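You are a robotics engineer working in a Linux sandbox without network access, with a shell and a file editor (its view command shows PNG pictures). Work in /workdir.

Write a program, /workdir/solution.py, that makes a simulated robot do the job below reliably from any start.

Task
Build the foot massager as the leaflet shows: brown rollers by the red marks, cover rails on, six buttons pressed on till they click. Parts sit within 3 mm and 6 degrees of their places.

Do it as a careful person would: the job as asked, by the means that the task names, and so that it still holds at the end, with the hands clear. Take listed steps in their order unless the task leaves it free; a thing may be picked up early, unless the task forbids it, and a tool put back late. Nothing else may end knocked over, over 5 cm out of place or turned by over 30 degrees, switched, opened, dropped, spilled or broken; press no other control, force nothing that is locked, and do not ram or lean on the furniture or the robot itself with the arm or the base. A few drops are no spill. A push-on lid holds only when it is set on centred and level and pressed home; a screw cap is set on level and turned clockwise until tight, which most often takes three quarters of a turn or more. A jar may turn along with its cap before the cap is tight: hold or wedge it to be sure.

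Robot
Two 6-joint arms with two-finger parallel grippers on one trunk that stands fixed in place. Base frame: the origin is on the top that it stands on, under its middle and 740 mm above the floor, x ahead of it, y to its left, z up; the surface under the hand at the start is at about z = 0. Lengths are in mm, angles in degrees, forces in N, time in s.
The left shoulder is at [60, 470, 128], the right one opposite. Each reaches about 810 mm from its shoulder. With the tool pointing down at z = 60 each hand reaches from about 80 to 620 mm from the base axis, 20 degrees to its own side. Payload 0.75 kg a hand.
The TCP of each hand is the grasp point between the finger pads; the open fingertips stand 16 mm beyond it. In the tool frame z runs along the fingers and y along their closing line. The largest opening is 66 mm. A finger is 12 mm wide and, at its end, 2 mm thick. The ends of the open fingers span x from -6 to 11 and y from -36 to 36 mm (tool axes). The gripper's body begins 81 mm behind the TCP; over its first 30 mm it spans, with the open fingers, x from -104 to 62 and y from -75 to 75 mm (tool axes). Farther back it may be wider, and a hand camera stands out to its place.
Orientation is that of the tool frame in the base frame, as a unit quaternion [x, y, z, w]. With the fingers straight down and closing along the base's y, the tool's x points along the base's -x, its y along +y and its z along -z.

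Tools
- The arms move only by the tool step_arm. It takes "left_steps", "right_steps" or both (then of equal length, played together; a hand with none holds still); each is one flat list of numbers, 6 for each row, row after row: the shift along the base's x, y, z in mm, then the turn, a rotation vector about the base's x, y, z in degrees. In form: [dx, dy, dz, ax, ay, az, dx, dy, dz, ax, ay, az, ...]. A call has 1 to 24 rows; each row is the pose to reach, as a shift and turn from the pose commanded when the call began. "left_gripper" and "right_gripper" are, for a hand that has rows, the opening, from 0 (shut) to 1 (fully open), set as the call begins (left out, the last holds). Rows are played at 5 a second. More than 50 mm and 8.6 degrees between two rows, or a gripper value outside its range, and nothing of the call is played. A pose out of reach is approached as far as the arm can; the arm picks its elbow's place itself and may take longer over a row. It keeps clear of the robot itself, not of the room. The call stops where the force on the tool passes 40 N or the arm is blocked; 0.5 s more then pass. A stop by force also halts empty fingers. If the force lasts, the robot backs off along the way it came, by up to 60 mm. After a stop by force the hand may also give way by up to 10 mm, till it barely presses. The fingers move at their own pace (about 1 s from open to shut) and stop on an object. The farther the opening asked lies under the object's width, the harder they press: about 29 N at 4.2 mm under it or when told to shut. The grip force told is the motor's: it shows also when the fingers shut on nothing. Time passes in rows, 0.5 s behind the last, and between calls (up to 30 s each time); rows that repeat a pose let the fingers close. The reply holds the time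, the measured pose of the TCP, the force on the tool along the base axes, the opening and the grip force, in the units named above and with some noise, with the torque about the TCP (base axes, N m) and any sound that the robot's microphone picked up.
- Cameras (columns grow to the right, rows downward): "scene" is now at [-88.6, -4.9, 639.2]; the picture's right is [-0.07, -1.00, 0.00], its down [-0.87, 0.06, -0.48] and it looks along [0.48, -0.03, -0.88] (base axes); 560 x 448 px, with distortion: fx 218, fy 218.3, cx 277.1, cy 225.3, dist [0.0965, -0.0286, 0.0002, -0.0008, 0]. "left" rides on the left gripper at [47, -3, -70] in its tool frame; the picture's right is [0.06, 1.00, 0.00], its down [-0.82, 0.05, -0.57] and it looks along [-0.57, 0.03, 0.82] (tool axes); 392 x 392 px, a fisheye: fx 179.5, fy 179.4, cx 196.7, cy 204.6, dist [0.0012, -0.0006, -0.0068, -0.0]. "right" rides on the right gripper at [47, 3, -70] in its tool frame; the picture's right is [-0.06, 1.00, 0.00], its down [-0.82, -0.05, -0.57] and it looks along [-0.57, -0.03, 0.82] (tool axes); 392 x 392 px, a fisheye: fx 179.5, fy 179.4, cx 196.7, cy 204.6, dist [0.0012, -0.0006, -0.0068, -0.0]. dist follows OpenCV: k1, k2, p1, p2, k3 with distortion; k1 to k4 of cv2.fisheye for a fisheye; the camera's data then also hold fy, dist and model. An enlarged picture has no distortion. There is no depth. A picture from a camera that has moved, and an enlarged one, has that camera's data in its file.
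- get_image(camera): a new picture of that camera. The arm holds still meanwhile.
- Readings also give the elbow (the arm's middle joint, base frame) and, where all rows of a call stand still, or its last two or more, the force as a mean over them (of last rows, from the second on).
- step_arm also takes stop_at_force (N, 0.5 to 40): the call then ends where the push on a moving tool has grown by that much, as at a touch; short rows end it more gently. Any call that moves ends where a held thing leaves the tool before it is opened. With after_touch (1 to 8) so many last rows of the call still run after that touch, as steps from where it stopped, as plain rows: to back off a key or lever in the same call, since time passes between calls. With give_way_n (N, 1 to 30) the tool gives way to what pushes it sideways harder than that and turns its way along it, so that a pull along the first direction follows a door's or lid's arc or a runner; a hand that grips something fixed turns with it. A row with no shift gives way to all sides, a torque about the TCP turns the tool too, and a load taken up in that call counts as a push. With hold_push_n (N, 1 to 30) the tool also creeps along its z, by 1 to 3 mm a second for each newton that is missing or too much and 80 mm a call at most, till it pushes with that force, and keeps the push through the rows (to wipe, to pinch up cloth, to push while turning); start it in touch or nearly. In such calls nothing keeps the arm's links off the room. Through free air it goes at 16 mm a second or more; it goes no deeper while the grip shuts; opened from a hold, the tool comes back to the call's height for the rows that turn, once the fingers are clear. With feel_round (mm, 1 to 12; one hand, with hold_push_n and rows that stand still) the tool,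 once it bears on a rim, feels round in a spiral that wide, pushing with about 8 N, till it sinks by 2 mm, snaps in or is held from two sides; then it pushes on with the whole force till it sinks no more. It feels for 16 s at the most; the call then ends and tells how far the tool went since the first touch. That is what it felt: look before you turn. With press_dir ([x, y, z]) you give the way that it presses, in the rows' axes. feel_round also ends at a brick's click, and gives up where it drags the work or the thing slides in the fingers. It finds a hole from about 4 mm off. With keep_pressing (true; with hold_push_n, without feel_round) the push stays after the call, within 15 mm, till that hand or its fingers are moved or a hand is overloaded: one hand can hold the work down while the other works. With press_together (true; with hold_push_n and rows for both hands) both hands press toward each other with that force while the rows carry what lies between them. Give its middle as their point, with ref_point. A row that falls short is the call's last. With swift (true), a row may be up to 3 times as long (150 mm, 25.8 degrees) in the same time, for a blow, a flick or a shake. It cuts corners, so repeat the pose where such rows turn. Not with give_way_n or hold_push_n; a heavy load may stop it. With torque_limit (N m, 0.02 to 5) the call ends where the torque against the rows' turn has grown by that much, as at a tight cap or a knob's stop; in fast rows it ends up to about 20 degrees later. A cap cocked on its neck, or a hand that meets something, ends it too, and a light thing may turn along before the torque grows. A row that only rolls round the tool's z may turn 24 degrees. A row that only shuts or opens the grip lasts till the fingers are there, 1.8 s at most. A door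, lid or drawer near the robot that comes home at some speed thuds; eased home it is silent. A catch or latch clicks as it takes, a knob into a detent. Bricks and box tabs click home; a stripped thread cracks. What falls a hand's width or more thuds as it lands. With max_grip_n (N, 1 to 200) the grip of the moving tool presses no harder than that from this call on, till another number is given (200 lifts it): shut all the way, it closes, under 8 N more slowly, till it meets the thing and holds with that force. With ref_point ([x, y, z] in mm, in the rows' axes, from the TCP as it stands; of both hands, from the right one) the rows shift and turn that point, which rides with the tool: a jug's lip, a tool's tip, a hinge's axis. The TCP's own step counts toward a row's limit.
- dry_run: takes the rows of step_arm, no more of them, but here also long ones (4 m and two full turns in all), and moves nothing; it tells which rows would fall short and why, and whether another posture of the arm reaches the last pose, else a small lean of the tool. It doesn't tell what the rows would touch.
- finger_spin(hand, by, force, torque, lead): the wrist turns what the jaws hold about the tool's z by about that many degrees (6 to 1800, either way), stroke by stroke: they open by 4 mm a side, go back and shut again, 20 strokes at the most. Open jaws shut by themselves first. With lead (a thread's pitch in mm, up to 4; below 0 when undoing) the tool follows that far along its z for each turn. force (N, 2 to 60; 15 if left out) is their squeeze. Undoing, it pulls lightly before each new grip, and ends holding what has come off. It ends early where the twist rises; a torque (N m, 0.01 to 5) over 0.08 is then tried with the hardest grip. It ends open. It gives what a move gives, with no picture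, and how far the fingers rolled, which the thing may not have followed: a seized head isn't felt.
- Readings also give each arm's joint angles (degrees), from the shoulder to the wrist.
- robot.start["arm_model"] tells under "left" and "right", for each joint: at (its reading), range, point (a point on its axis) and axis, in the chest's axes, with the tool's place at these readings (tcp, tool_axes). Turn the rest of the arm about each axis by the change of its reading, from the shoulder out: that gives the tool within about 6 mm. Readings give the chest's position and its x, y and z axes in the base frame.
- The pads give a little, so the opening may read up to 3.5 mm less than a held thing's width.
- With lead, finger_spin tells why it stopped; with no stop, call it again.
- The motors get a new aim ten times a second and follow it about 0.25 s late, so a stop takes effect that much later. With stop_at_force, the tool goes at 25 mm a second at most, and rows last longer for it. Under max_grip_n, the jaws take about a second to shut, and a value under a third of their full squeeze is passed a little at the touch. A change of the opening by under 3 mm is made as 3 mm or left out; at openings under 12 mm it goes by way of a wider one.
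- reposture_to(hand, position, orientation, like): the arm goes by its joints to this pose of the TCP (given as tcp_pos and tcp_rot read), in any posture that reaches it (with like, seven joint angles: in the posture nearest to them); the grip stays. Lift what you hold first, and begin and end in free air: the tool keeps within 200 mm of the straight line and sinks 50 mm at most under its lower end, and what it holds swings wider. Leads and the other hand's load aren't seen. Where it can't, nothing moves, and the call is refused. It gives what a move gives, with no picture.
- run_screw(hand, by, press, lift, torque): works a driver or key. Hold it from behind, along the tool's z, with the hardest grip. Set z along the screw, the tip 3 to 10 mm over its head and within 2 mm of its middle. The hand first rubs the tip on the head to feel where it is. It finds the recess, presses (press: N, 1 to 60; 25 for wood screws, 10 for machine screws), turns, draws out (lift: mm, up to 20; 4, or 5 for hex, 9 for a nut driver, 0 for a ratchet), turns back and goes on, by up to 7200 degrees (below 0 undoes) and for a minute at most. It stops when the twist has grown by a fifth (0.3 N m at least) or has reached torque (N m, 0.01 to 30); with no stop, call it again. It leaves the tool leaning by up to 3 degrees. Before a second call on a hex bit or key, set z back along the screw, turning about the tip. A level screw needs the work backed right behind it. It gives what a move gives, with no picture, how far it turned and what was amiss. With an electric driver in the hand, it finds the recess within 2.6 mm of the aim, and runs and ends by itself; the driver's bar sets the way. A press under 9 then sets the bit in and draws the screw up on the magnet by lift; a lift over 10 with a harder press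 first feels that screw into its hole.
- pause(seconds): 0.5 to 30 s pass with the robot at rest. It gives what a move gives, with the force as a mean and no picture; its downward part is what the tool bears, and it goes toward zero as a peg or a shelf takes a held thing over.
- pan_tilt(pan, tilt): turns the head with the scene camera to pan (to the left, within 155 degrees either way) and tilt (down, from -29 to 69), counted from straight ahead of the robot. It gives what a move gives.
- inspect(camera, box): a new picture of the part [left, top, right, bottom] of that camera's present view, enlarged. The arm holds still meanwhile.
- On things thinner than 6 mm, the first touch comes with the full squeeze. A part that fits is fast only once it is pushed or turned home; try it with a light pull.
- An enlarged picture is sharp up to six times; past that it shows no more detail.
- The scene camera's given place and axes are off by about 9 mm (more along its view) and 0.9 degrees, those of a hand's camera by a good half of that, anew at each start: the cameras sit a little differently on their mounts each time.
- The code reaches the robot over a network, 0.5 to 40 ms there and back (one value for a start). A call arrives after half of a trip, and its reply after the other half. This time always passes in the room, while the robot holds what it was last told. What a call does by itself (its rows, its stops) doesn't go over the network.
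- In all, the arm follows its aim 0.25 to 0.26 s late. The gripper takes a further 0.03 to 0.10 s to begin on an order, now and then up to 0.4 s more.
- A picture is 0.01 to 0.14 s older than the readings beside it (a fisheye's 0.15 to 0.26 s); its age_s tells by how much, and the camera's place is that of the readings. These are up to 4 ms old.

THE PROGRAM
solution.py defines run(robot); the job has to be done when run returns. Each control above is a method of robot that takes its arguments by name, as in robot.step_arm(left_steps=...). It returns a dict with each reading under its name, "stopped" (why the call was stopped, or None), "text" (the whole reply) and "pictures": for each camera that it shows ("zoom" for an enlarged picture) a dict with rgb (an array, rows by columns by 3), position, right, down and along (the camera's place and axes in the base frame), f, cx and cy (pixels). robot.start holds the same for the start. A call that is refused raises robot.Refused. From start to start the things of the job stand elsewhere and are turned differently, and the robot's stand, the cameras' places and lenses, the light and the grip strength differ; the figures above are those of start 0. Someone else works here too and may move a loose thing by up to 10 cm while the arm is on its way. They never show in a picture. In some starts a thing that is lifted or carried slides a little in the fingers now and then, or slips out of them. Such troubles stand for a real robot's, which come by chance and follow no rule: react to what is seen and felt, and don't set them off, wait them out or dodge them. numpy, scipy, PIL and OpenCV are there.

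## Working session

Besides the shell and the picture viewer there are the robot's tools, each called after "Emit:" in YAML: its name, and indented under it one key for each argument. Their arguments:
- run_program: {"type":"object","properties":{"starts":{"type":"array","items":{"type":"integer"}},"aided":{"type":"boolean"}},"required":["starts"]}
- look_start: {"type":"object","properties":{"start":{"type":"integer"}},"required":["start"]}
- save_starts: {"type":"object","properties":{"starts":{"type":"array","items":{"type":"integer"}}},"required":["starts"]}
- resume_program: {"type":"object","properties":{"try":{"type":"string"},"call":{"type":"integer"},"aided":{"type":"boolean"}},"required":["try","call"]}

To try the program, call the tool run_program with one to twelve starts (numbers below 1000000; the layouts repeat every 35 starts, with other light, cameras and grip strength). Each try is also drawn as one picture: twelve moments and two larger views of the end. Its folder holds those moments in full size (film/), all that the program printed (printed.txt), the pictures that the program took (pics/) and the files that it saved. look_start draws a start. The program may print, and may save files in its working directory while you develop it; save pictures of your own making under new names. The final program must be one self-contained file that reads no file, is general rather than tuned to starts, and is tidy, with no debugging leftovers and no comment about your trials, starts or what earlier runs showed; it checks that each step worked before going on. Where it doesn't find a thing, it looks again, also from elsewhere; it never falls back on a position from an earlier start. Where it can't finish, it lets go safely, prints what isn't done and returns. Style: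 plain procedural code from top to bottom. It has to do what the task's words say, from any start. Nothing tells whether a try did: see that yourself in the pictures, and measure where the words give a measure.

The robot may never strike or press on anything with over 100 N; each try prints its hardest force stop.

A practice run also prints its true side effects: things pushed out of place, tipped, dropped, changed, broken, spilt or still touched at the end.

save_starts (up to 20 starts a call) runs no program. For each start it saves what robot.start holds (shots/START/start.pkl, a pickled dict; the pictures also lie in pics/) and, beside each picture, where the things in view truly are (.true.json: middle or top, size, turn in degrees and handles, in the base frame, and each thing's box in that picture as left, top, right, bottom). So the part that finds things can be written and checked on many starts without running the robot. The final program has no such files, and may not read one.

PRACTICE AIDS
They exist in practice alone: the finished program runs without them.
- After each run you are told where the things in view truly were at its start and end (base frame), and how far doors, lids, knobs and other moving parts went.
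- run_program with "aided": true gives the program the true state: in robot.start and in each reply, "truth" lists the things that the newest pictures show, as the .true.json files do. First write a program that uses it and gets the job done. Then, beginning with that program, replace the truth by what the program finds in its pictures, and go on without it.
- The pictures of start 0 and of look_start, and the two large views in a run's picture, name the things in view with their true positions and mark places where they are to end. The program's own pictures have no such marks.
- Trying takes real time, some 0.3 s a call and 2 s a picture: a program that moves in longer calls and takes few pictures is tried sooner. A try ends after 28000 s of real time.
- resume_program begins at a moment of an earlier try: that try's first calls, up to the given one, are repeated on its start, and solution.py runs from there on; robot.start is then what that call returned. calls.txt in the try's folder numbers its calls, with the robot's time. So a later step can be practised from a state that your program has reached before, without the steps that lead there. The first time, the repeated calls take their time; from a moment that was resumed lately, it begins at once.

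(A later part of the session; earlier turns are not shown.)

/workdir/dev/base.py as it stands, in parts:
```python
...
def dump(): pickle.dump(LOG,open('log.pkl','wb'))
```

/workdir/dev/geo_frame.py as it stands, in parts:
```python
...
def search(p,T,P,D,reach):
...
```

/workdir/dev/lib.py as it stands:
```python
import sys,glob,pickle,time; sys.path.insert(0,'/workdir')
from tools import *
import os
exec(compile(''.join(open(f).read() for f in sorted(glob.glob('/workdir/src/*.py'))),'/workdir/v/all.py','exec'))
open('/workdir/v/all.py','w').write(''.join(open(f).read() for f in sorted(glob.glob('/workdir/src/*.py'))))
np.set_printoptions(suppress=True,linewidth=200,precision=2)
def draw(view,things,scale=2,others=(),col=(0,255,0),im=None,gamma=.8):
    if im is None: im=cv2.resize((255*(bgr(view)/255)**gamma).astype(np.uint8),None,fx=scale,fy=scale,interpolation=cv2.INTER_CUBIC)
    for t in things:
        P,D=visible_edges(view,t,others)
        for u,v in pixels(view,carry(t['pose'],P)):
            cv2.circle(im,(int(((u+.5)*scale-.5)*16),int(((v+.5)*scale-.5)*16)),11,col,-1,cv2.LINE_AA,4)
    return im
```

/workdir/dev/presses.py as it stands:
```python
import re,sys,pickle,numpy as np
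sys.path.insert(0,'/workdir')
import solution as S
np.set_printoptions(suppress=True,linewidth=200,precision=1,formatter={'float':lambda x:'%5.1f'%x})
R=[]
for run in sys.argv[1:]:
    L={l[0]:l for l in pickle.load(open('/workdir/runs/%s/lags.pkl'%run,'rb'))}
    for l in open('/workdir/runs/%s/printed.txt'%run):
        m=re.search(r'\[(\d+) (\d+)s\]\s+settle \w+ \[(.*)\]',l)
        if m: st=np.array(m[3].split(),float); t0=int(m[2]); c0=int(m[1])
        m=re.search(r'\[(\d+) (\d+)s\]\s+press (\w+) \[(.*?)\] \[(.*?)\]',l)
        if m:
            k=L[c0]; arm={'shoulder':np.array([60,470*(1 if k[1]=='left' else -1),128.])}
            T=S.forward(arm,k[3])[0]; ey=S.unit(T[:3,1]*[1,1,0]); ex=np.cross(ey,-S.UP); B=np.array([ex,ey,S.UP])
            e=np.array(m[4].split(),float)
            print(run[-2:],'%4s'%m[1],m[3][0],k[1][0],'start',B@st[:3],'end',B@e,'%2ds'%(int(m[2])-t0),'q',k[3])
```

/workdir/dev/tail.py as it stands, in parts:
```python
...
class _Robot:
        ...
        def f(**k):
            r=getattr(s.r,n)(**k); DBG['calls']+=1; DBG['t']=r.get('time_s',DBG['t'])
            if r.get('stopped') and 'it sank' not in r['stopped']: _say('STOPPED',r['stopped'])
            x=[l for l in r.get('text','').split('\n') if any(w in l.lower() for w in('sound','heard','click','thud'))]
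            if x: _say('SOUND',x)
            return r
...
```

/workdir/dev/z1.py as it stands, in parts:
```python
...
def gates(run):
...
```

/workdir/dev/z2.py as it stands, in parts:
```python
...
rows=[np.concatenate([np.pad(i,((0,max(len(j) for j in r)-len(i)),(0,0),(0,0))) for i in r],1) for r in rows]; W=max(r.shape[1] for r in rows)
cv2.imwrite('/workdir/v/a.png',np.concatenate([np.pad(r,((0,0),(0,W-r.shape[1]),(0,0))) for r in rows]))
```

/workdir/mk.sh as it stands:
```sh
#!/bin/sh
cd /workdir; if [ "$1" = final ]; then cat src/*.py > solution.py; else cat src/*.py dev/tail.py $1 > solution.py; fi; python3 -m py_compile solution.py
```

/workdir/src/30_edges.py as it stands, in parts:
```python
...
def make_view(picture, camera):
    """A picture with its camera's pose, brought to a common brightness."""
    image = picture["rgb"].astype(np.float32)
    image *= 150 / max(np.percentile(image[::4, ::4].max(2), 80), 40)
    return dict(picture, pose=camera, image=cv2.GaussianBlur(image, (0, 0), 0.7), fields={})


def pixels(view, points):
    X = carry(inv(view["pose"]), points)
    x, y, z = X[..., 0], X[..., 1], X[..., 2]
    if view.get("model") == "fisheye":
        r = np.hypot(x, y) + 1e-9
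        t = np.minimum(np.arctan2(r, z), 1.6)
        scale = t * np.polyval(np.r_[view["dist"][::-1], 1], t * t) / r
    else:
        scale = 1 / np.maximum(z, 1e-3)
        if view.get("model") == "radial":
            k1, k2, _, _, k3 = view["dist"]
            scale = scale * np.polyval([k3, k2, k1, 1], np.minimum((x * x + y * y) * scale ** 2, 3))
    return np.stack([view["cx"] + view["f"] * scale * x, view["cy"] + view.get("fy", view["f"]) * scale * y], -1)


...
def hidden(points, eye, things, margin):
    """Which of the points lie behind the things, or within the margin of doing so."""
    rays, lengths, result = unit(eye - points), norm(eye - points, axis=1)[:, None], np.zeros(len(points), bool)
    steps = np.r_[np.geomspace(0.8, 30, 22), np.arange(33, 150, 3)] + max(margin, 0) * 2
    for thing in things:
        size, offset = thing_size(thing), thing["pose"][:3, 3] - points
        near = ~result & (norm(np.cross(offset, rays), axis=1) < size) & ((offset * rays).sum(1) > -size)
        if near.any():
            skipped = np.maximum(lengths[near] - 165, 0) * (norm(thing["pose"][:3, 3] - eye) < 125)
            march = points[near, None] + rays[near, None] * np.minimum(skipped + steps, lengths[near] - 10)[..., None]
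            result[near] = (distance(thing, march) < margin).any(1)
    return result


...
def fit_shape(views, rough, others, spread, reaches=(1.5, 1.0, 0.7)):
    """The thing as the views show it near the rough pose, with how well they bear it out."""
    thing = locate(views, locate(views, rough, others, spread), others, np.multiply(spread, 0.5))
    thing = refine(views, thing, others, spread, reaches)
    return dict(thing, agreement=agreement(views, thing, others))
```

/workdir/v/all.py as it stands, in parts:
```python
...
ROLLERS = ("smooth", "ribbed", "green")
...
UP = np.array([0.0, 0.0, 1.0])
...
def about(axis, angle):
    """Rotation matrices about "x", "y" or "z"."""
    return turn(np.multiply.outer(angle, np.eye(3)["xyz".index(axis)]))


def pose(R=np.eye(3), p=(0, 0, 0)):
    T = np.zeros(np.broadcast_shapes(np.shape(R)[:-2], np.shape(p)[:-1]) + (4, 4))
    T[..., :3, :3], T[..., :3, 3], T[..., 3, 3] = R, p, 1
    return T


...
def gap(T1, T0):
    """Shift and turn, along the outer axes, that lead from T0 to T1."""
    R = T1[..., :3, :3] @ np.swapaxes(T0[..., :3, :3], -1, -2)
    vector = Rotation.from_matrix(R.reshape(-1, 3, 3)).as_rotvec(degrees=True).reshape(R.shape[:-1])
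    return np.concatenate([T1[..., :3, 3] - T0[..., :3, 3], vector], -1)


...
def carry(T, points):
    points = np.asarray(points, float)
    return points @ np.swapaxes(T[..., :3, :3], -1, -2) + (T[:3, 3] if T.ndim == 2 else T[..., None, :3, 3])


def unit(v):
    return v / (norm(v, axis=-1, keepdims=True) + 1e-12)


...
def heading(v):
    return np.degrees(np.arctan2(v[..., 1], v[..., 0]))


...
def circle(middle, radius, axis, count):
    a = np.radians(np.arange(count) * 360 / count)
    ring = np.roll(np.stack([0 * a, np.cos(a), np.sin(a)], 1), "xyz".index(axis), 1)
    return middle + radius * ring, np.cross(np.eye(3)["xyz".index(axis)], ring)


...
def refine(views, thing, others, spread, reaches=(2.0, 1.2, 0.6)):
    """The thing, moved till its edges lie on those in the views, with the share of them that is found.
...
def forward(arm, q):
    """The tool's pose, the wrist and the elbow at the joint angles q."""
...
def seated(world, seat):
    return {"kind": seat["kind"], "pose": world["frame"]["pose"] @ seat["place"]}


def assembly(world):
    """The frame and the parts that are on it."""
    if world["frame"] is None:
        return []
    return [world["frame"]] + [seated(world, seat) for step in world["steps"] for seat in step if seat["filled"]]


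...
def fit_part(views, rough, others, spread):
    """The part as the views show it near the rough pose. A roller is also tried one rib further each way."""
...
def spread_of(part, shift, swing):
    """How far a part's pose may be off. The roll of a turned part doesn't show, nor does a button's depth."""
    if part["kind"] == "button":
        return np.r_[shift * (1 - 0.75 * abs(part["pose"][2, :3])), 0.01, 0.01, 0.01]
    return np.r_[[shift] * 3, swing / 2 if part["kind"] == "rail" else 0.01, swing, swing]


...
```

```bash
cd /workdir && ./mk.sh && cat > dev/k1.py <<'EOF'
import pickle,numpy as np,sys,glob
sys.path.insert(0,'/workdir/dev')
from lib import *
def jac(arm,q):
    T=forward(arm,q)[0]; G=gap(forward(arm,q+0.01*np.eye(6))[0],T)/0.01   # mm/deg, deg/deg
    return G
for run in sorted(glob.glob('/workdir/runs/021_start*')):
    L=pickle.load(open(run+'/lags.pkl','rb')); X=[];Y=[];H=[]
    for l in L:
        if l[7] or 'hold_push_n' in l[8] or l[0]>700: continue
        arm={'shoulder':np.array([60,470*(1 if l[1]=='left' else -1),128.])}
        G=jac(arm,l[3]); tau=G[:,:3]@l[4]*180/np.pi/1000+G[:,3:]@np.array(l[5])
        X.append(l[2]-l[3]); Y.append(tau); H.append(l[1]=='left')
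    X,Y,H=np.array(X),np.array(Y),np.array(H)
    print(run[-2:],len(X))
    for j in range(6):
        out=''
        for h in (True,False):
            x,y=X[H==h,j],Y[H==h,j]; w=np.ones(len(x))
            for _ in range(20):
                c=np.polyfit(y,x,1,w=w); r=x-np.polyval(c,y); w=1/np.sqrt(1+(r/(2*np.median(abs(r))))**2)
            out+=' | lag=%6.2f*tau %+5.2f  mad %.3f  sd(lag) %.2f'%(c[0],c[1],np.median(abs(r)),x.std())
        print('  J%d'%j,out)
EOF
OMP_NUM_THREADS=1 python3 dev/k1.py
```

```text
39 491
  J0  | lag= -0.62*tau +0.07  mad 0.140  sd(lag) 0.28 | lag= -0.64*tau -0.10  mad 0.149  sd(lag) 0.66
  J1  | lag= -0.27*tau -0.97  mad 0.367  sd(lag) 0.78 | lag= -0.28*tau -0.93  mad 0.487  sd(lag) 0.88
  J2  | lag= -0.18*tau -0.16  mad 0.269  sd(lag) 0.60 | lag= -0.15*tau +0.22  mad 0.515  sd(lag) 1.14
  J3  | lag= -0.76*tau -0.14  mad 0.168  sd(lag) 0.27 | lag= -1.32*tau +0.13  mad 0.165  sd(lag) 0.35
  J4  | lag= -0.19*tau -0.23  mad 0.259  sd(lag) 0.58 | lag= -0.05*tau -0.44  mad 0.379  sd(lag) 0.58
  J5  | lag= -3.22*tau +0.01  mad 0.246  sd(lag) 0.38 | lag= -2.78*tau -0.14  mad 0.277  sd(lag) 0.64
43 478
  J0  | lag= -0.60*tau -0.01  mad 0.120  sd(lag) 0.21 | lag= -0.39*tau -0.03  mad 0.113  sd(lag) 0.24
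  J1  | lag= -0.25*tau -0.74  mad 0.349  sd(lag) 0.67 | lag= -0.42*tau -0.75  mad 0.312  sd(lag) 0.67
  J2  | lag= -0.21*tau -0.04  mad 0.261  sd(lag) 0.46 | lag= -0.17*tau -0.15  mad 0.257  sd(lag) 0.53
  J3  | lag= -0.61*tau -0.08  mad 0.144  sd(lag) 0.22 | lag= -0.95*tau +0.07  mad 0.146  sd(lag) 0.26
  J4  | lag= -0.14*tau -0.29  mad 0.250  sd(lag) 0.40 | lag= -0.05*tau -0.23  mad 0.215  sd(lag) 0.38
  J5  | lag= -3.47*tau +0.01  mad 0.201  sd(lag) 0.31 | lag= -1.69*tau -0.03  mad 0.190  sd(lag) 0.31
47 480
  J0  | lag= -0.77*tau -0.00  mad 0.113  sd(lag) 0.31 | lag= -0.69*tau +0.10  mad 0.105  sd(lag) 0.21
  J1  | lag= -0.14*tau -0.40  mad 0.168  sd(lag) 0.58 | lag= -0.30*tau -0.72  mad 0.323  sd(lag) 0.59
  J2  | lag= -0.22*tau -0.23  mad 0.189  sd(lag) 0.42 | lag= -0.29*tau +0.05  mad 0.304  sd(lag) 0.50
  J3  | lag= -0.71*tau -0.05  mad 0.189  sd(lag) 0.35 | lag= -0.10*tau -0.11  mad 0.155  sd(lag) 0.21
  J4  | lag= -0.14*tau -0.15  mad 0.217  sd(lag) 0.31 | lag=  0.02*tau -0.45  mad 0.328  sd(lag) 0.42
  J5  | lag= -3.82*tau +0.10  mad 0.261  sd(lag) 0.51 | lag= -3.08*tau -0.02  mad 0.205  sd(lag) 0.29
54 468
  J0  | lag= -0.18*tau -0.08  mad 0.105  sd(lag) 0.21 | lag= -0.64*tau -0.03  mad 0.121  sd(lag) 0.21
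  J1  | lag= -0.19*tau -0.94  mad 0.231  sd(lag) 0.57 | lag= -0.23*tau -0.75  mad 0.272  sd(lag) 0.65
  J2  | lag= -0.24*tau -0.21  mad 0.181  sd(lag) 0.48 | lag= -0.25*tau -0.23  mad 0.220  sd(lag) 0.51
  J3  | lag= -0.88*tau -0.00  mad 0.169  sd(lag) 0.33 | lag= -0.66*tau +0.07  mad 0.161  sd(lag) 0.25
  J4  | lag= -0.04*tau -0.10  mad 0.201  sd(lag) 0.33 | lag= -0.03*tau -0.14  mad 0.220  sd(lag) 0.36
  J5  | lag= -4.28*tau -0.11  mad 0.202  sd(lag) 0.41 | lag= -1.77*tau -0.07  mad 0.204  sd(lag) 0.29
61 479
  J0  | lag= -0.70*tau -0.04  mad 0.126  sd(lag) 0.25 | lag= -0.45*tau -0.01  mad 0.129  sd(lag) 0.23
  J1  | lag= -0.17*tau -0.49  mad 0.189  sd(lag) 0.58 | lag= -0.30*tau -0.80  mad 0.278  sd(lag) 0.62
  J2  | lag= -0.27*tau -0.04  mad 0.190  sd(lag) 0.42 | lag= -0.20*tau +0.08  mad 0.256  sd(lag) 0.43
  J3  | lag= -0.59*tau -0.04  mad 0.139  sd(lag) 0.24 | lag= -0.38*tau -0.07  mad 0.160  sd(lag) 0.24
  J4  | lag= -0.17*tau -0.28  mad 0.220  sd(lag) 0.37 | lag= -0.17*tau -0.30  mad 0.219  sd(lag) 0.34
  J5  | lag= -2.60*tau +0.02  mad 0.180  sd(lag) 0.29 | lag= -2.57*tau -0.05  mad 0.193  sd(lag) 0.32
67 489
  J0  | lag= -0.61*tau +0.06  mad 0.098  sd(lag) 0.20 | lag= -0.44*tau +0.05  mad 0.168  sd(lag) 0.28
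  J1  | lag= -0.38*tau -0.86  mad 0.284  sd(lag) 0.61 | lag= -0.17*tau -0.82  mad 0.279  sd(lag) 0.68
  J2  | lag= -0.26*tau +0.04  mad 0.259  sd(lag) 0.51 | lag= -0.13*tau +0.00  mad 0.269  sd(lag) 0.50
  J3  | lag= -0.97*tau -0.07  mad 0.169  sd(lag) 0.24 | lag= -0.26*tau -0.02  mad 0.171  sd(lag) 0.26
  J4  | lag= -0.07*tau -0.26  mad 0.283  sd(lag) 0.41 | lag= -0.17*tau -0.27  mad 0.314  sd(lag) 0.45
  J5  | lag= -2.89*tau +0.11  mad 0.239  sd(lag) 0.33 | lag= -3.78*tau +0.07  mad 0.287  sd(lag) 0.42
```

```bash
cd /workdir && cat > dev/k2.py <<'EOF'
import pickle,numpy as np,sys,glob
sys.path.insert(0,'/workdir/dev')
from lib import *
def jac(arm,q):
    T=forward(arm,q)[0]; return gap(forward(arm,q+0.01*np.eye(6))[0],T)/0.01
X=[];Y=[]
for run in sorted(glob.glob('/workdir/runs/021_start*')):
    L=pickle.load(open(run+'/lags.pkl','rb')); prev=None
    for l in L:
        if l[7] or 'hold_push_n' in l[8]: prev=None; continue
        arm={'shoulder':np.array([60,470*(1 if l[1]=='left' else -1),128.])}
        G=jac(arm,l[3]); tau=G[:,:3]@l[4]*180/np.pi/1000+G[:,3:]@np.array(l[5])
        cur=(l[0],l[1],l[2]-l[3],tau,l[3],l[6])
        if prev and prev[0]==l[0]-1 and prev[1]==l[1] and abs(prev[4]-l[3]).max()<1.5 and prev[5]==l[6]: X.append(cur[2]-prev[2]); Y.append(tau-prev[3])
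        prev=cur
X,Y=np.array(X),np.array(Y); print(len(X))
im=np.full((600,900,3),255,np.uint8)
for j in range(6):
    x,y=X[:,j],Y[:,j]; c=np.polyfit(x,y,1); r=y-np.polyval(c,x)
    print(j,'dtau=%.2f*dlag'%c[0],'sd tau %.3f resid %.3f'%(y.std(),r.std()))
    sx,sy=abs(x).max()*1.05,abs(y).max()*1.05
    for a,b in zip(x,y): cv2.circle(im,(int(j%3*300+150+a/sx*145),int(j//3*300+150-b/sy*145)),1,(0,0,0),-1)
    cv2.putText(im,'J%d %.2f deg %.2f Nm'%(j,sx,sy),(j%3*300+5,j//3*300+15),0,.5,(0,0,255))
cv2.imwrite('/workdir/v/a.png',im)
EOF
OMP_NUM_THREADS=1 python3 dev/k2.py
```

```text
2317
0 dtau=-0.57*dlag sd tau 0.224 resid 0.211
1 dtau=-2.16*dlag sd tau 1.027 resid 0.900
2 dtau=-0.75*dlag sd tau 1.007 resid 0.993
3 dtau=-0.12*dlag sd tau 0.110 resid 0.107
4 dtau=-0.77*dlag sd tau 0.528 resid 0.474
5 dtau=-0.04*dlag sd tau 0.042 resid 0.041
```

View /workdir/v/a.png

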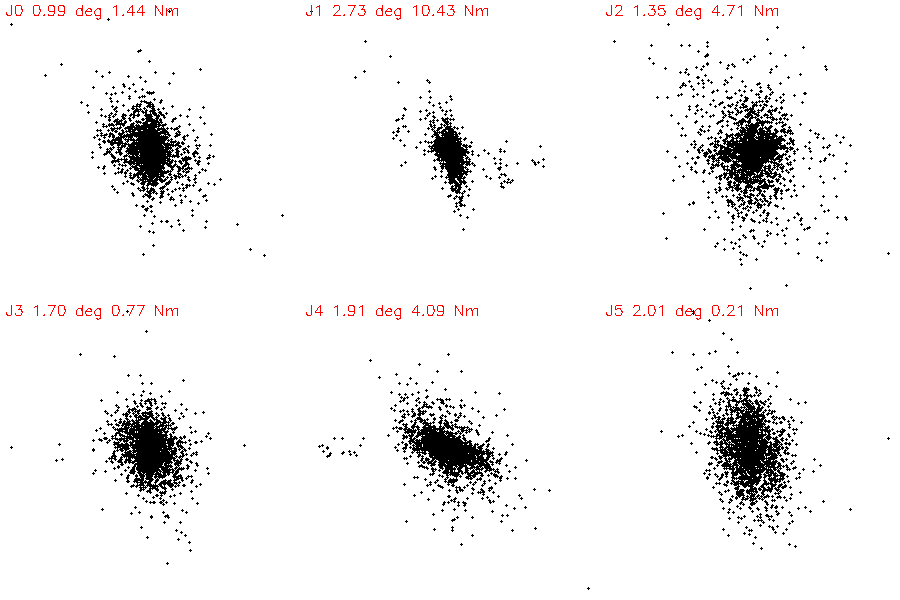

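```bash
cd /workdir && OMP_NUM_THREADS=1 python3 dev/presses.py 021_start47 021_start54 021_start67 021_start43 021_start39 021_start61 | cut -c1-72 | grep -v "^61 \+\(8[4-9]\|9\|10[01]\)"
```

```text
47  700 T r start [ -0.8   0.0   0.8] end [ -4.0  -1.6  -4.5] 12s q [ 75
47  727 T r start [  0.3  -0.3   2.2] end [ -1.6   0.3  -0.2]  3s q [ 48
47  763 F r start [  0.4  -0.4   0.2] end [  5.6   1.5   0.3] 19s q [ 61
47  831 T r start [ -0.3   0.1  -1.1] end [ -0.9   0.8  -0.2]  2s q [ 59
47  871 F r start [  0.2   0.1  -0.4] end [  0.8   0.7  -0.3] 22s q [ 69
47  992 F l start [ -0.6  -0.9   3.1] end [  2.9  -1.0   5.2]  8s q [-73
47  999 F l start [  0.2   0.3   1.6] end [  1.9  -0.4   5.0]  6s q [-73
47 1011 F l start [ -0.0   0.1   0.9] end [ -0.8  -2.0   3.7] 23s q [-72
47 1044 T l start [  0.2   0.4  -0.4] end [  0.1   0.7   7.7]  2s q [-80
47 1150 T r start [  0.3  -0.0  -1.4] end [ -1.8  -0.5  -2.3]  9s q [ 70
47 1184 T l start [ -0.2   0.4  -0.2] end [  1.0  -0.7   0.7]  2s q [-46
54  575 T r start [  0.5  -0.5  -1.0] end [  0.4   0.3   0.5]  2s q [ 38
54  604 T r start [  0.1   0.3   1.8] end [  0.4   1.4   0.2]  2s q [ 50
54  633 T r start [ -0.5  -0.4   1.2] end [ -0.6   0.6   0.1]  2s q [ 63
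54  666 T r start [ -0.3   0.1   1.5] end [  2.0   1.8  -0.3]  3s q [ 68
54  728 T l start [ -0.2  -0.4  -0.3] end [  0.0  -1.6   0.4]  2s q [-60
54  966 F l start [ -0.2  -0.3  -0.7] end [  6.7   2.2   2.0] 31s q [-47
54 1007 T l start [  0.2  -0.1  -0.1] end [ -0.8  -2.0  -3.9] 10s q [-47
67  627 F r start [ -0.2   0.4  -0.4] end [ -0.7  -0.5   0.7] 23s q [ 73
67  681 T r start [ -0.5  -0.3  -0.6] end [  0.4   0.2   0.3] 15s q [ 60
67  752 T r start [  0.4   0.4  -0.1] end [ -1.6   0.7   0.9]  8s q [ 65Traceback (most recent call last):
  File "/workdir/dev/presses.py", line 13, in <module>
    k=L[c0]; arm={'shoulder':np.array([60,470*(1 if k[1]=='left' else -1),128.])}
      ~^^^^
KeyError: 777
```

```bash
cd /workdir && sed -i 's/k=L\[c0\];/k=L[max(c for c in L if c<=c0)];/' dev/presses.py && OMP_NUM_THREADS=1 python3 dev/presses.py 021_start67 021_start43 021_start39 021_start61 | cut -c1-68 | grep -v "^61 \+\(8[4-9]\|9\|10[01]\)"; cat dev/pre.py dev/m.py
```

```text
67  627 F r start [ -0.2   0.4  -0.4] end [ -0.7  -0.5   0.7] 23s q 
67  681 T r start [ -0.5  -0.3  -0.6] end [  0.4   0.2   0.3] 15s q 
67  752 T r start [  0.4   0.4  -0.1] end [ -1.6   0.7   0.9]  8s q 
67  778 T r start [  0.1  -0.1   0.9] end [ -1.3   0.3   0.1]  3s q 
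67  808 T r start [  0.0   0.1  -0.6] end [ -1.1   0.1   1.6]  9s q 
67  946 F l start [ -0.2  -0.5  -0.6] end [  2.6   2.8  -1.7] 22s q 
67  994 F l start [  0.2  -0.6  -0.5] end [  0.0   2.2   0.8] 22s q 
67 1029 T l start [ -0.6  -0.0  -0.9] end [ -0.1   2.3   0.1]  3s q 
67 1097 T l start [ -0.4   0.6  -0.9] end [ -0.5   2.9   0.9] 14s q 
43  834 T r start [  0.1   0.4   0.8] end [ -0.1   1.1  -0.0]  2s q 
43  893 T l start [ -0.1   0.1   1.1] end [ -0.3   0.5  -2.2]  3s q 
43  923 T r start [ -0.5   0.1   1.5] end [ -0.3   1.0   1.2]  3s q 
43  951 T r start [ -0.6   0.1  -0.1] end [ -1.3  -0.2  -0.6]  3s q 
43 1074 T l start [ -0.1   0.8   0.3] end [ -0.9   0.4   0.6]  2s q 
43 1189 F l start [  0.2   0.2   0.2] end [ 13.4  -5.4  -0.1] 20s q 
43 1231 T l start [ -0.4  -0.4  -0.3] end [ -2.5  -0.2  -0.8]  7s q 
39  906 T r start [  0.7  -0.2   1.1] end [ -0.1   1.5  -1.2]  3s q 
39  938 T r start [ -0.4  -0.0   0.1] end [  0.4   1.3   0.4]  2s q 
39 1004 F r start [ -0.3   0.4  -1.1] end [ 16.0   4.2  -3.0] 20s q 
39 1061 F r start [ -0.4   0.0  -1.0] end [ -0.0   1.9  -2.2] 22s q 
39 1157 T r start [  0.3   0.6  -0.2] end [ -0.3   1.7  -0.5]  8s q 
39 1214 T r start [ -0.5   0.4   0.8] end [ -1.4   1.6   0.9]  3s q 
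39 1270 T l start [  0.3   0.0  -0.2] end [  1.6  -0.5   0.3]  5s q 
39 1329 T l start [ -0.0  -0.5  -1.3] end [ -0.6   1.0  -2.2] 14s q 
61  584 T r start [ -0.5  -0.4  -0.0] end [ -1.0   0.6   0.4]  2s q 
61  611 T r start [ -0.3  -0.5   1.3] end [ -0.9   0.7   0.1]  2s q 
61  700 T r start [  0.7  -0.6  -0.1] end [ -0.7   0.6   0.8]  2s q 
61  806 T l start [  0.7  -0.0   1.1] end [  0.7  -0.5  -0.5]  2s q 
61  836 F l start [  0.3   0.2  -0.5] end [  0.7   1.5   8.6] 18s q 
61 1053 T l start [  0.5   0.1   1.6] end [ -0.3  -1.7   0.6]  9s q 
61 1187 T l start [ -0.0  -0.0  -0.1] end [ -0.4  -1.6  -0.3]  5s q 
# the last button/frame overlays before the given calls
import sys,re,glob,cv2,numpy as np
H=int(sys.argv[1]); rows=[]
for a in sys.argv[2:]:
    run,call=a.split(':'); call=int(call); d=glob.glob('/workdir/runs/*%s'%run)[-1] if '_' not in run else '/workdir/runs/'+run
    names=[]
    for l in open(d+'/printed.txt'):
        m=re.match(r'\[(\d+) \d+s\]\s+(f\d+_\w+)',l)
        if m and int(m[1])<=call: names.append((int(m[1]),m[2]))
    last={}
    for c,n in names: last[c]=n
    ims=[]
    for c,n in sorted(last.items())[-int(__import__('os').environ.get('N',5)):]:
        im=cv2.imread('%s/%s.jpg'%(d,n)); im=cv2.resize(im,None,fx=H/len(im),fy=H/len(im),interpolation=cv2.INTER_AREA)
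        cv2.putText(im,'%s c%d %s'%(run[-2:],c,n[:4]),(4,16),0,.5,(0,255,255),2); ims.append(im)
    rows.append(np.concatenate(ims,1))
W=max(r.shape[1] for r in rows)
cv2.imwrite('/workdir/v/a.png',np.concatenate([np.pad(r,((0,0),(0,W-r.shape[1]),(0,0))) for r in rows]))
import sys,cv2,glob,numpy as np
sys.path.insert(0,'/workdir')
run=sys.argv[1]; out=[]
H=int(sys.argv[2])
for a in sys.argv[3:]:
    rng=range(int(a.split('-')[0]),int(a.split('-')[-1])+1)
    for n in rng:
        f=glob.glob('/workdir/runs/%s/f%03d_*.jpg'%(run,n))
        if not f: continue
        im=cv2.imread(f[0]); im=cv2.resize(im,None,fx=H/len(im),fy=H/len(im),interpolation=cv2.INTER_AREA)
        cv2.putText(im,str(n),(4,16),0,.55,(0,255,255),2); out.append(im)
rows=[[]]
for im in out:
    if sum(i.shape[1] for i in rows[-1])+im.shape[1]>1600 and rows[-1]: rows.append([])
    rows[-1].append(im)
rows=[np.concatenate(r,1) for r in rows]; W=max(r.shape[1] for r in rows)
cv2.imwrite('/workdir/v/a.png',np.concatenate([np.pad(r,((0,0),(0,W-r.shape[1]),(0,0))) for r in rows]))
```

```bash
cd /workdir && python3 - <<'EOF'
import re
p='src/30_edges.py'; s=open(p).read()
s=s.replace('''    return np.stack([view["cx"] + view["f"] * scale * x, view["cy"] + view.get("fy", view["f"]) * scale * y], -1)
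''','''    return np.stack([view["cx"] + view["f"] * scale * x, view["cy"] + view.get("fy", view["f"]) * scale * y], -1) - 0.5
''')
s=s.replace('''np.arange(33, 150, 3)]''','''np.arange(33, 195, 3)]''')
s=s.replace('''        near = ~result & (norm(np.cross(offset, rays), axis=1) < size) & ((offset * rays).sum(1) > -size)
        if near.any():
            skipped = np.maximum(lengths[near] - 165, 0) * (norm(thing["pose"][:3, 3] - eye) < 125)
''','''        ahead = (offset * rays).sum(1)
        near = ~result & (norm(np.cross(offset, rays), axis=1) < size) & (ahead > -size)
        if near.any():
            skipped = np.maximum(ahead[near, None] - size, 0)
''')
open(p,'w').write(s)
EOF
cat > dev/z4.py <<'EOF'
import sys,re,pickle,numpy as np,cv2
sys.path.insert(0,'/workdir/dev')
from z1 import *
for run in sys.argv[1:]:
    rec,W=pickle.load(open('/workdir/runs/%s/log.pkl'%run,'rb')); txt=open('/workdir/runs/%s/printed.txt'%run).read().split('\n')
    parts=None
    for i,(name,views,(rough,spread),others,res) in enumerate(rec):
        if name.endswith('frame') and spread[0] in(2,4):
            line=[l for l in txt if name in l][0]
            held=others[1]
            if held['kind']!='button': continue
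            zs=[make_view(v,views[0]['pose']) for v in rec[i-1][1] if v.get('model')!='fisheye']; fv=make_view(views[0],views[0]['pose'])
            parts=[dict(kind=o['kind'],pose=inv(res['pose'])@o['pose']) for o in others[2:]]
            r=dict(rough,parts=parts)
            a=fit_shape([fv],r,others[:2],spread,(2.5,1.5,.8))
            if a['agreement']>.5 and 'NOT' not in line: continue
            b=fit_shape([fv]+zs,r,others[:2],spread,(2.5,1.5,.8))
            print(run[-2:],name[:4],spread[0],'NOT' in line,'a %.2f %.2f %d'%(a['agreement'],a['share'],a['count']),gap(a['pose'],rough['pose']),'b %.2f %.2f %d'%(b['agreement'],b['share'],b['count']),gap(b['pose'],rough['pose']))
EOF
export OMP_NUM_THREADS=1; (python3 dev/z4.py 021_start54 021_start47 021_start39 > /tmp/a.txt & python3 dev/z4.py 021_start61 021_start67 021_start43 > /tmp/b.txt; wait); cat /tmp/a.txt /tmp/b.txt | sed 's/  */ /g' | head -60
```

```text
54 f207 2 True a 0.69 0.46 219 [ 1.2 -1.3 1.5 0.3 0.1 -0.3] b 0.69 0.63 340 [ -0.7 -0.9 0.0 0.1 0.4 0.1]
54 f212 2 True a 0.70 0.62 285 [ -0.6 -1.3 0.3 -0.0 0.2 0.0] b 0.68 0.62 324 [ -0.6 -1.1 0.4 -0.1 0.2 0.0]
54 f217 2 True a 0.69 0.45 207 [ 1.2 -1.2 1.4 0.6 0.1 -0.1] b 0.69 0.60 320 [ -1.1 -0.9 0.1 0.1 0.2 0.1]
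```

```bash
cd /workdir && cat > dev/z5.py <<'EOF'
import sys,re,pickle,numpy as np,cv2
sys.path.insert(0,'/workdir/dev')
from z1 import *
D=[]
for run in sys.argv[1:]:
    for name,fv,zs,rough,res,others,held,nxt in gates(run):
        if 'parts' not in res: continue
        r=dict(rough,parts=res['parts']); sp=[2,2,1,.4,.4,1]
        a=fit_shape([fv],r,others,sp,(2.5,1.5,.8))
        b=refine([fv]+zs,a,others,sp,(1.5,1,.6))
        c=fit_shape([fv]+zs,r,others,sp,(2.5,1.5,.8,.6))
        p=carry(inv(res['pose']),held['pose'][:3,3]); p[2]=40
        d=lambda f:np.r_[carry(f['pose'],p)-carry(b['pose'],p),gap(f['pose'],b['pose'])[5]]
        D.append((held['kind'],d(a),d(c)))
        if norm(d(c)[:2])>.5 or norm(d(a)[:2])>1.2: print(run[-2:],name[:4],held['kind'][:6].ljust(6),d(a),d(c),'agr %.2f sh %.2f'%(c['agreement'],c['share']),nxt)
for k in ('smooth','ribbed','green','rail','button'):
    print(k,np.array([x[1] for x in D if x[0]==k]).std(0).round(2).tolist(),np.array([x[2] for x in D if x[0]==k]).std(0).round(2).tolist())
EOF
export OMP_NUM_THREADS=1; (python3 dev/z5.py 021_start54 021_start47 021_start39 > /tmp/a.txt & python3 dev/z5.py 021_start61 021_start67 021_start43 > /tmp/b.txt; wait); cat /tmp/a.txt /tmp/b.txt | sed 's/  */ /g' | head -60
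```

```text
54 f049 ribbed [ 0.1 -0.1 0.2 0.1] [ -0.3 -1.3 -1.2 -0.1] agr 0.71 sh 0.62 [193 318s] lower [ 0.04 -0.1 0.48 0.04 0.08 -0.01] [1.28 1.8
54 f094 rail [ -0.2 0.1 0.8 0.0] [ -0.8 -0.4 1.1 0.2] agr 0.64 sh 0.76 [388 602s] lower [ 0.67 0.34 -1.06 -0.39 -0.61 -0.04] [ 2.59
54 f157 button [ 0.1 0.5 -0.6 -0.0] [ 0.3 0.9 -1.8 -0.1] agr 0.73 sh 0.79 [666 986s] press True [ 1.35 2.29 -0.3 ] [1.09 0.45 6.28]
54 f207 button [ -0.1 0.0 -0.5 0.3] [ -2.4 1.4 -2.7 0.7] agr 0.69 sh 0.61 [913 1414s] survey True [('rai', 484, 0), ('but', 463, -116)
54 f217 button [ 0.0 -0.4 -0.6 -0.0] [ -2.5 0.6 -2.6 0.1] agr 0.69 sh 0.59 [945 1463s] survey True [('rai', 481, -4)]
47 f081 ribbed [ 0.0 0.0 0.0 0.0] [ 0.1 0.7 0.0 -0.3] agr 0.71 sh 0.65 [344 557s] lower [ 1.54 -0.03 8.49 -1.66 -0.39 -0.15] [ 2.97
47 f109 rail [ 0.6 0.4 -0.6 -0.2] [ -0.7 0.3 0.3 -0.1] agr 0.75 sh 0.84 [475 766s] lower [-0.05 0.72 22.32 0.2 0.22 -0.04] [ 0.82 1.
47 f111 rail [ 0.5 0.2 -0.6 -0.1] [ -0.5 0.0 0.2 0.0] agr 0.74 sh 0.82 [488 780s] lower [ 0.52 0.6 22.48 0.31 0.03 0.09] [0.42 1.93
47 f115 rail [ 0.7 0.1 -1.1 -0.1] [ -0.6 0.2 0.2 -0.1] agr 0.74 sh 0.86 [516 811s] lower [ 0.51 1.37 23.48 0.28 0.12 -0.08] [ 0.17 2
47 f137 rail [ -0.4 -0.3 -0.4 -0.3] [ -1.0 -0.1 -0.6 -0.6] agr 0.69 sh 0.77 [645 964s] lower [-0.43 -0.63 15.98 1.07 -1.94 -0.02] [-0.64
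47 f149 button [ 0.3 -0.1 -0.7 0.1] [ 3.8 -0.4 -3.9 0.4] agr 0.74 sh 0.92 [700 1048s] press True [ 4.29 0.17 -4.52] [-0.52 0.33 9.64]
47 f216 button [ -0.2 0.1 0.3 0.0] [ -4.7 -0.2 4.9 0.8] agr 0.70 sh 0.83 [999 1597s] press False [-1.83 0.77 5.02] [-0.6 2.36 12.19]
47 f218 button [ -0.3 -0.1 0.4 0.1] [ -4.6 -0.4 5.1 0.9] agr 0.74 sh 0.87 [1011 1628s] press False [-0.24 -2.2 3.73] [-1.77 10.2 25.79
39 f114 rail [ 0.4 0.1 -0.1 0.0] [ -0.4 -0.3 0.5 0.2] agr 0.70 sh 0.75 [558 854s] lower [-0.09 0.06 0.43 -0.43 -0.76 0.2 ] [-0.77 0
smooth [0.06, 0.08, 0.11, 0.01] [0.02, 0.09, 0.1, 0.03]
ribbed [0.09, 0.09, 0.14, 0.05] [0.06, 0.37, 0.3, 0.08]
green [0.04, 0.08, 0.15, 0.02] [0.02, 0.08, 0.03, 0.01]
rail [0.44, 0.17, 0.44, 0.22] [0.33, 0.15, 0.41, 0.17]
button [0.17, 0.19, 0.43, 0.11] [1.5, 0.35, 1.72, 0.28]
43 f112 ribbed [ 0.1 0.2 -0.1 0.1] [ 0.3 0.5 -0.3 -0.1] agr 0.75 sh 0.77 [518 843s] lower [ 0.7 0.82 6.24 -0.69 -0.35 0.11] [-1.59 4.
43 f140 rail [ 0.6 -0.2 -0.1 0.0] [ 0.9 0.1 -0.3 -0.1] agr 0.69 sh 0.71 [653 1048s] lower [ 0.05 0.34 5.58 -0.14 -1.11 0.38] [-3.08 
smooth [0.14, 0.07, 0.12, 0.05] [0.02, 0.03, 0.04, 0.0]
ribbed [0.07, 0.08, 0.12, 0.04] [0.07, 0.13, 0.08, 0.02]
green [0.08, 0.12, 0.1, 0.03] [0.02, 0.02, 0.02, 0.0]
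rail [0.21, 0.39, 0.32, 0.13] [0.26, 0.08, 0.36, 0.05]
button [0.17, 0.2, 0.38, 0.06] [0.13, 0.06, 0.34, 0.03]
```

```bash
cd /workdir && cat > dev/z6.py <<'EOF'
import sys,re,pickle,numpy as np,cv2
sys.path.insert(0,'/workdir/dev')
from lib import *
np.set_printoptions(suppress=True,linewidth=200,precision=1,formatter={'float':lambda x:'%4.1f'%x})
for run in sys.argv[1:]:
    rec,W=pickle.load(open('/workdir/runs/%s/log.pkl'%run,'rb')); out={}
    for i,(name,views,(rough,spread),others,res) in enumerate(rec):
        if name.endswith('frame') and spread[0] in(2,4) and 'parts' in res:
            held=others[1]; p=carry(inv(res['pose']),held['pose'][:3,3]); p[2]=40
            z=carry(res['pose'],p)[2]-40
            out.setdefault(held['kind'] if held['kind'] not in ROLLERS else 'roller',[]).append(('%.1f' if spread[0]==2 else '|%.1f')%z)
    print(run)
    for k,v in out.items(): print('  ',k,' '.join(v))
EOF
python3 dev/z6.py 021_start47 021_start54 021_start67 021_start39; python3 dev/m.py 021_start47 330 146-149 216 218
```

```text
021_start47
   roller |-0.5 0.0 |1.4 0.2 |0.1 0.2 |0.9 0.9 1.1 |0.8 0.7 |0.1 0.1 |1.1 1.1 |-0.2 0.4 0.3 |0.2 0.6 |0.0 0.4
   rail |-1.0 -1.3 -1.2 -1.4 -2.0 -2.1 -1.4 |0.2 0.4 |1.3 1.1 1.6
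   button |3.2 3.8 |1.3 0.9 |0.5 0.8 |0.3 0.8 |0.8 0.8 |-4.3 -4.3 -4.3 -3.3 |-7.1 -6.2 |0.2 0.8 |-0.2 -0.3
021_start54
   roller |0.5 -0.2 |-0.0 -0.8 |0.2 0.4 |-0.1 -0.1 |-0.1 0.0 |1.4 1.1 |0.1 -0.6 |-2.2 -2.2
   rail |2.8 2.0 |-0.0 -0.2 |-0.4 -0.4 -0.3 -1.1 -1.4 -1.2
   button |-1.0 -0.8 |-1.0 -1.0 |-0.4 0.0 |0.8 1.6 |-0.2 -0.6 |-0.2 -0.2 |-0.6 -0.6 |-0.3 -0.3 |-0.3 -0.1 |-0.5 -0.6
021_start67
   roller |0.2 0.0 |0.1 0.3 |0.7 0.8 |0.6 0.7 |0.6 1.0 |1.2 1.1 |0.4 0.4 0.3 |1.1 0.8 0.6 0.9 0.7
   rail |-0.1 -0.2 -0.3 |-0.6 -0.7 |-0.1 -0.3
   button |0.3 0.2 |0.8 0.5 |0.4 0.5 |0.9 0.9 |-0.4 -0.1 |-0.0 -0.7 |-1.0 -1.0 |-0.2 -0.3 |-1.5 -1.6
021_start39
   roller |0.8 0.1 |0.1 -0.3 |0.4 0.5 |0.7 0.7 |0.1 0.2 0.3 0.6 0.1 0.3 |0.1 0.2 0.1 |1.2 -0.1 |-0.1 -0.1 0.3
   rail |0.4 0.1 -0.2 -0.3 |0.1 -0.2 0.0 |1.7 1.7 1.6 5.1 6.7 |-1.0 -1.0 -0.8
   button |1.3 2.3 |0.6 0.7 |-0.2 0.1 |-0.3 -0.2 |1.0 0.7 |-0.3 -0.6 |-1.1 -1.0 |-3.3 -0.8
```

View /workdir/v/a.png

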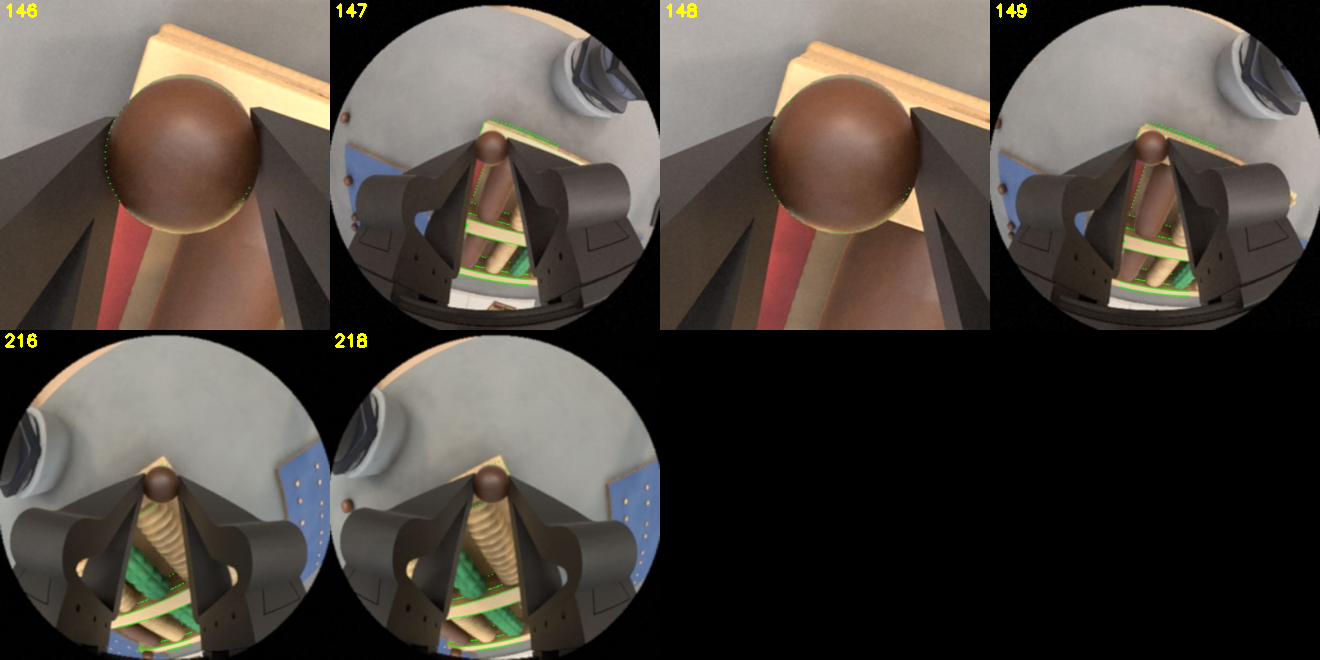

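```bash
cd /workdir && cat > dev/z7.py <<'EOF'
import sys,re,pickle,numpy as np,cv2
sys.path.insert(0,'/workdir/dev')
from z1 import *
D=[]
for run in sys.argv[1:]:
    for name,fv,zs,rough,res,others,held,nxt in gates(run):
        if 'parts' not in res: continue
        m=re.search(r'(press True|lower) \[(.*?)\]',nxt+']')
        if not m: continue
        e=np.array(m[2].split()[:3],float)
        if m[1]=='lower' and e[2]>2.5: continue
        T=rough['pose']; r=dict(rough,parts=res['parts'],pose=pose(about('z',heading(T[:3,0])),T[:3,3]*[1,1,0]))
        fits=[res]+[fit_shape([fv]+zs,r,others,sp,(2.5,1.5,.8,.6)) for sp in ([2,2,1,.3,.3,1],[2,2,.5,.15,.15,1],[2,2,.25,.08,.08,1])]
        p=carry(inv(res['pose']),held['pose'][:3,3]); p[2]=40
        T=others[0]['pose']; ey=unit(T[:3,1]*[1,1,0]); B=np.array([np.cross(ey,-UP),ey,UP])
        D.append((run,name,held['kind'],others[0]['pose'],[B@(e-(carry(f['pose'],p)-carry(res['pose'],p))) for f in fits],[(f['agreement'],f['share']) for f in fits]))
pickle.dump(D,open('/tmp/z7_%s.pkl'%sys.argv[1],'wb'))
EOF
export OMP_NUM_THREADS=1; (python3 dev/z7.py 021_start54 021_start47 021_start39 & python3 dev/z7.py 021_start61 021_start67 021_start43; wait); python3 - <<'EOF'
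import pickle,glob,numpy as np
np.set_printoptions(suppress=True,linewidth=200,precision=2)
D=sum([pickle.load(open(f,'rb')) for f in glob.glob('/tmp/z7_*.pkl')],[])
for ks in (('smooth','ribbed','green'),('rail',),('button',)):
    E=np.array([d[4] for d in D if d[2] in ks]); A=np.array([d[5] for d in D if d[2] in ks]); print(ks,len(E))
    for i in range(4): print('   mean',E[:,i].mean(0),'sd',E[:,i].std(0),'min agr/share',A[:,i].min(0))
for d in D:
    if d[2]=='button': print(d[0][-2:],d[1][:4],d[4][0].round(1),d[4][2].round(1),end=' | ' if D.index(d)%2 else '\n') if 0 else None
EOF
```

```text
('smooth', 'ribbed', 'green') 51
   mean [0.18 0.14 0.4 ] sd [0.55 0.7  0.33] min agr/share [0.59 0.68]
   mean [ 0.47 -0.24  0.23] sd [0.57 0.72 0.35] min agr/share [0.61 0.62]
   mean [ 0.47 -0.27  0.21] sd [0.57 0.73 0.34] min agr/share [0.61 0.61]
   mean [ 0.46 -0.28  0.23] sd [0.56 0.74 0.36] min agr/share [0.6  0.63]
('rail',) 19
   mean [-0.01  0.17  0.39] sd [0.38 0.52 0.61] min agr/share [0.65 0.71]
   mean [ 0.2  -0.34 -0.08] sd [0.36 0.65 0.64] min agr/share [0.65 0.72]
   mean [ 0.12 -0.46  0.04] sd [0.37 0.66 0.56] min agr/share [0.66 0.71]
   mean [ 0.09 -0.58  0.21] sd [0.39 0.9  0.52] min agr/share [0.66 0.72]
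('button',) 36
   mean [-0.51  0.37 -0.03] sd [1.08 1.13 1.84] min agr/share [0.59 0.63]
   mean [ 0.05  0.05 -0.11] sd [0.85 1.12 1.14] min agr/share [0.6 0.6]
   mean [ 0.07  0.04 -0.08] sd [0.87 1.12 1.15] min agr/share [0.58 0.61]
   mean [ 0.07  0.03 -0.  ] sd [0.89 1.12 1.19] min agr/share [0.59 0.59]
```

```bash
cd /workdir && cat > dev/z8.py <<'EOF'
import sys,re,pickle,numpy as np,cv2
sys.path.insert(0,'/workdir/dev')
from lib import *
np.set_printoptions(suppress=True,linewidth=200,precision=1,formatter={'float':lambda x:'%4.1f'%x})
D=[]
for run in sys.argv[1:]:
    rec,W=pickle.load(open('/workdir/runs/%s/log.pkl'%run,'rb')); last=-1
    for i,(name,views,(rough,spread),others,res) in enumerate(rec):
        if name.endswith('frame') and spread[0]==5 and 'parts' in res and i>20 and len(res['parts'])!=last:
            last=len(res['parts']); v=make_view(views[0],views[0]['pose']); W['frame']=fit_shape([v],res,[],[2,2,2,.5,.5,.5])
            seats=[s for st in W['steps'] for s in st]
            for s in seats: s['filled']=any(norm(p['pose']-s['place'])<1e-3 for p in res['parts'])
            for s in seats:
                was=s['filled']
                if not was and not (s['kind'] in ROLLERS or s['kind']=='rail' and last>=8 or last>=11): continue
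                s['filled']=False; part=seated(W,s)
                f=fit_part([v],part,assembly(W),spread_of(part,2,2)); s['filled']=was
                off=gap(f['pose'],part['pose']); ray=unit(part['pose'][:3,3]-v['pose'][:3,3])
                D.append((run,name,s['kind'],was,f['merit'],norm(off[:3]),norm(np.cross(off[:3],ray)),norm(off[3:]),last))
pickle.dump(D,open('/tmp/z8_%s.pkl'%sys.argv[1],'wb'))
EOF
export OMP_NUM_THREADS=1; time (python3 dev/z8.py 021_start54 021_start47 021_start39 & python3 dev/z8.py 021_start61 021_start67 021_start43; wait); cat > dev/z8b.py <<'EOF'
import pickle,glob,numpy as np
np.set_printoptions(suppress=True,linewidth=200,precision=2)
D=sum([pickle.load(open(f,'rb')) for f in glob.glob('/tmp/z8_*.pkl')],[])
for k in ('smooth','ribbed','green','rail','button'):
    for was in (True,False):
        E=np.array([d[4:8] for d in D if d[2]==k and d[3]==was])
        if len(E): print(k,was,len(E),'merit',np.percentile(E[:,0],[0,5,50,95,100]),'off',np.percentile(E[:,1],[0,50,95,100]),'perp',np.percentile(E[:,2],[50,95,100]),'ang',np.percentile(E[:,3],[50,100]))
EOF
python3 dev/z8b.py
```

```text
smooth True 42 merit [0.52 0.66 0.83 1.07 1.12] off [0.75 3.16 5.85 6.96] perp [1.2  1.81 2.69] ang [1.09 4.15]
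ribbed True 81 merit [0.3  0.35 0.49 0.61 0.66] off [0.54 1.94 6.67 7.97] perp [1.05 6.42 6.79] ang [0.58 6.41]
ribbed False 3 merit [-0.06 -0.05 -0.02  0.01  0.01] off [3.89 4.9  5.2  5.23] perp [4.84 5.16 5.2 ] ang [4.15 4.16]
green True 40 merit [1.11 1.18 1.26 1.36 1.38] off [0.16 1.31 3.93 4.32] perp [0.68 1.3  1.42] ang [0.53 1.62]
green False 2 merit [-0.03 -0.02  0.05  0.11  0.12] off [3.64 6.72 9.5  9.81] perp [6.69 9.44 9.74] ang [1.99 2.25]
rail True 56 merit [0.73 0.75 0.87 0.98 1.04] off [0.28 1.09 3.55 4.33] perp [0.4  2.92 3.12] ang [1.14 4.96]
rail False 1 merit [0.78 0.78 0.78 0.78 0.78] off [7.1 7.1 7.1 7.1] perp [6.16 6.16 6.16] ang [3.37 3.37]
button True 79 merit [0.95 0.96 1.2  1.33 1.34] off [0.1  0.51 0.9  1.22] perp [0.33 0.65 0.8 ] ang [0. 0.]
button False 29 merit [0.28 0.39 0.5  0.62 0.64] off [ 2.82  6.74 10.64 10.97] perp [6.49 8.34 8.67] ang [0.   0.01]
real	0m26.261s
user	0m46.555s
sys	0m1.380s
```

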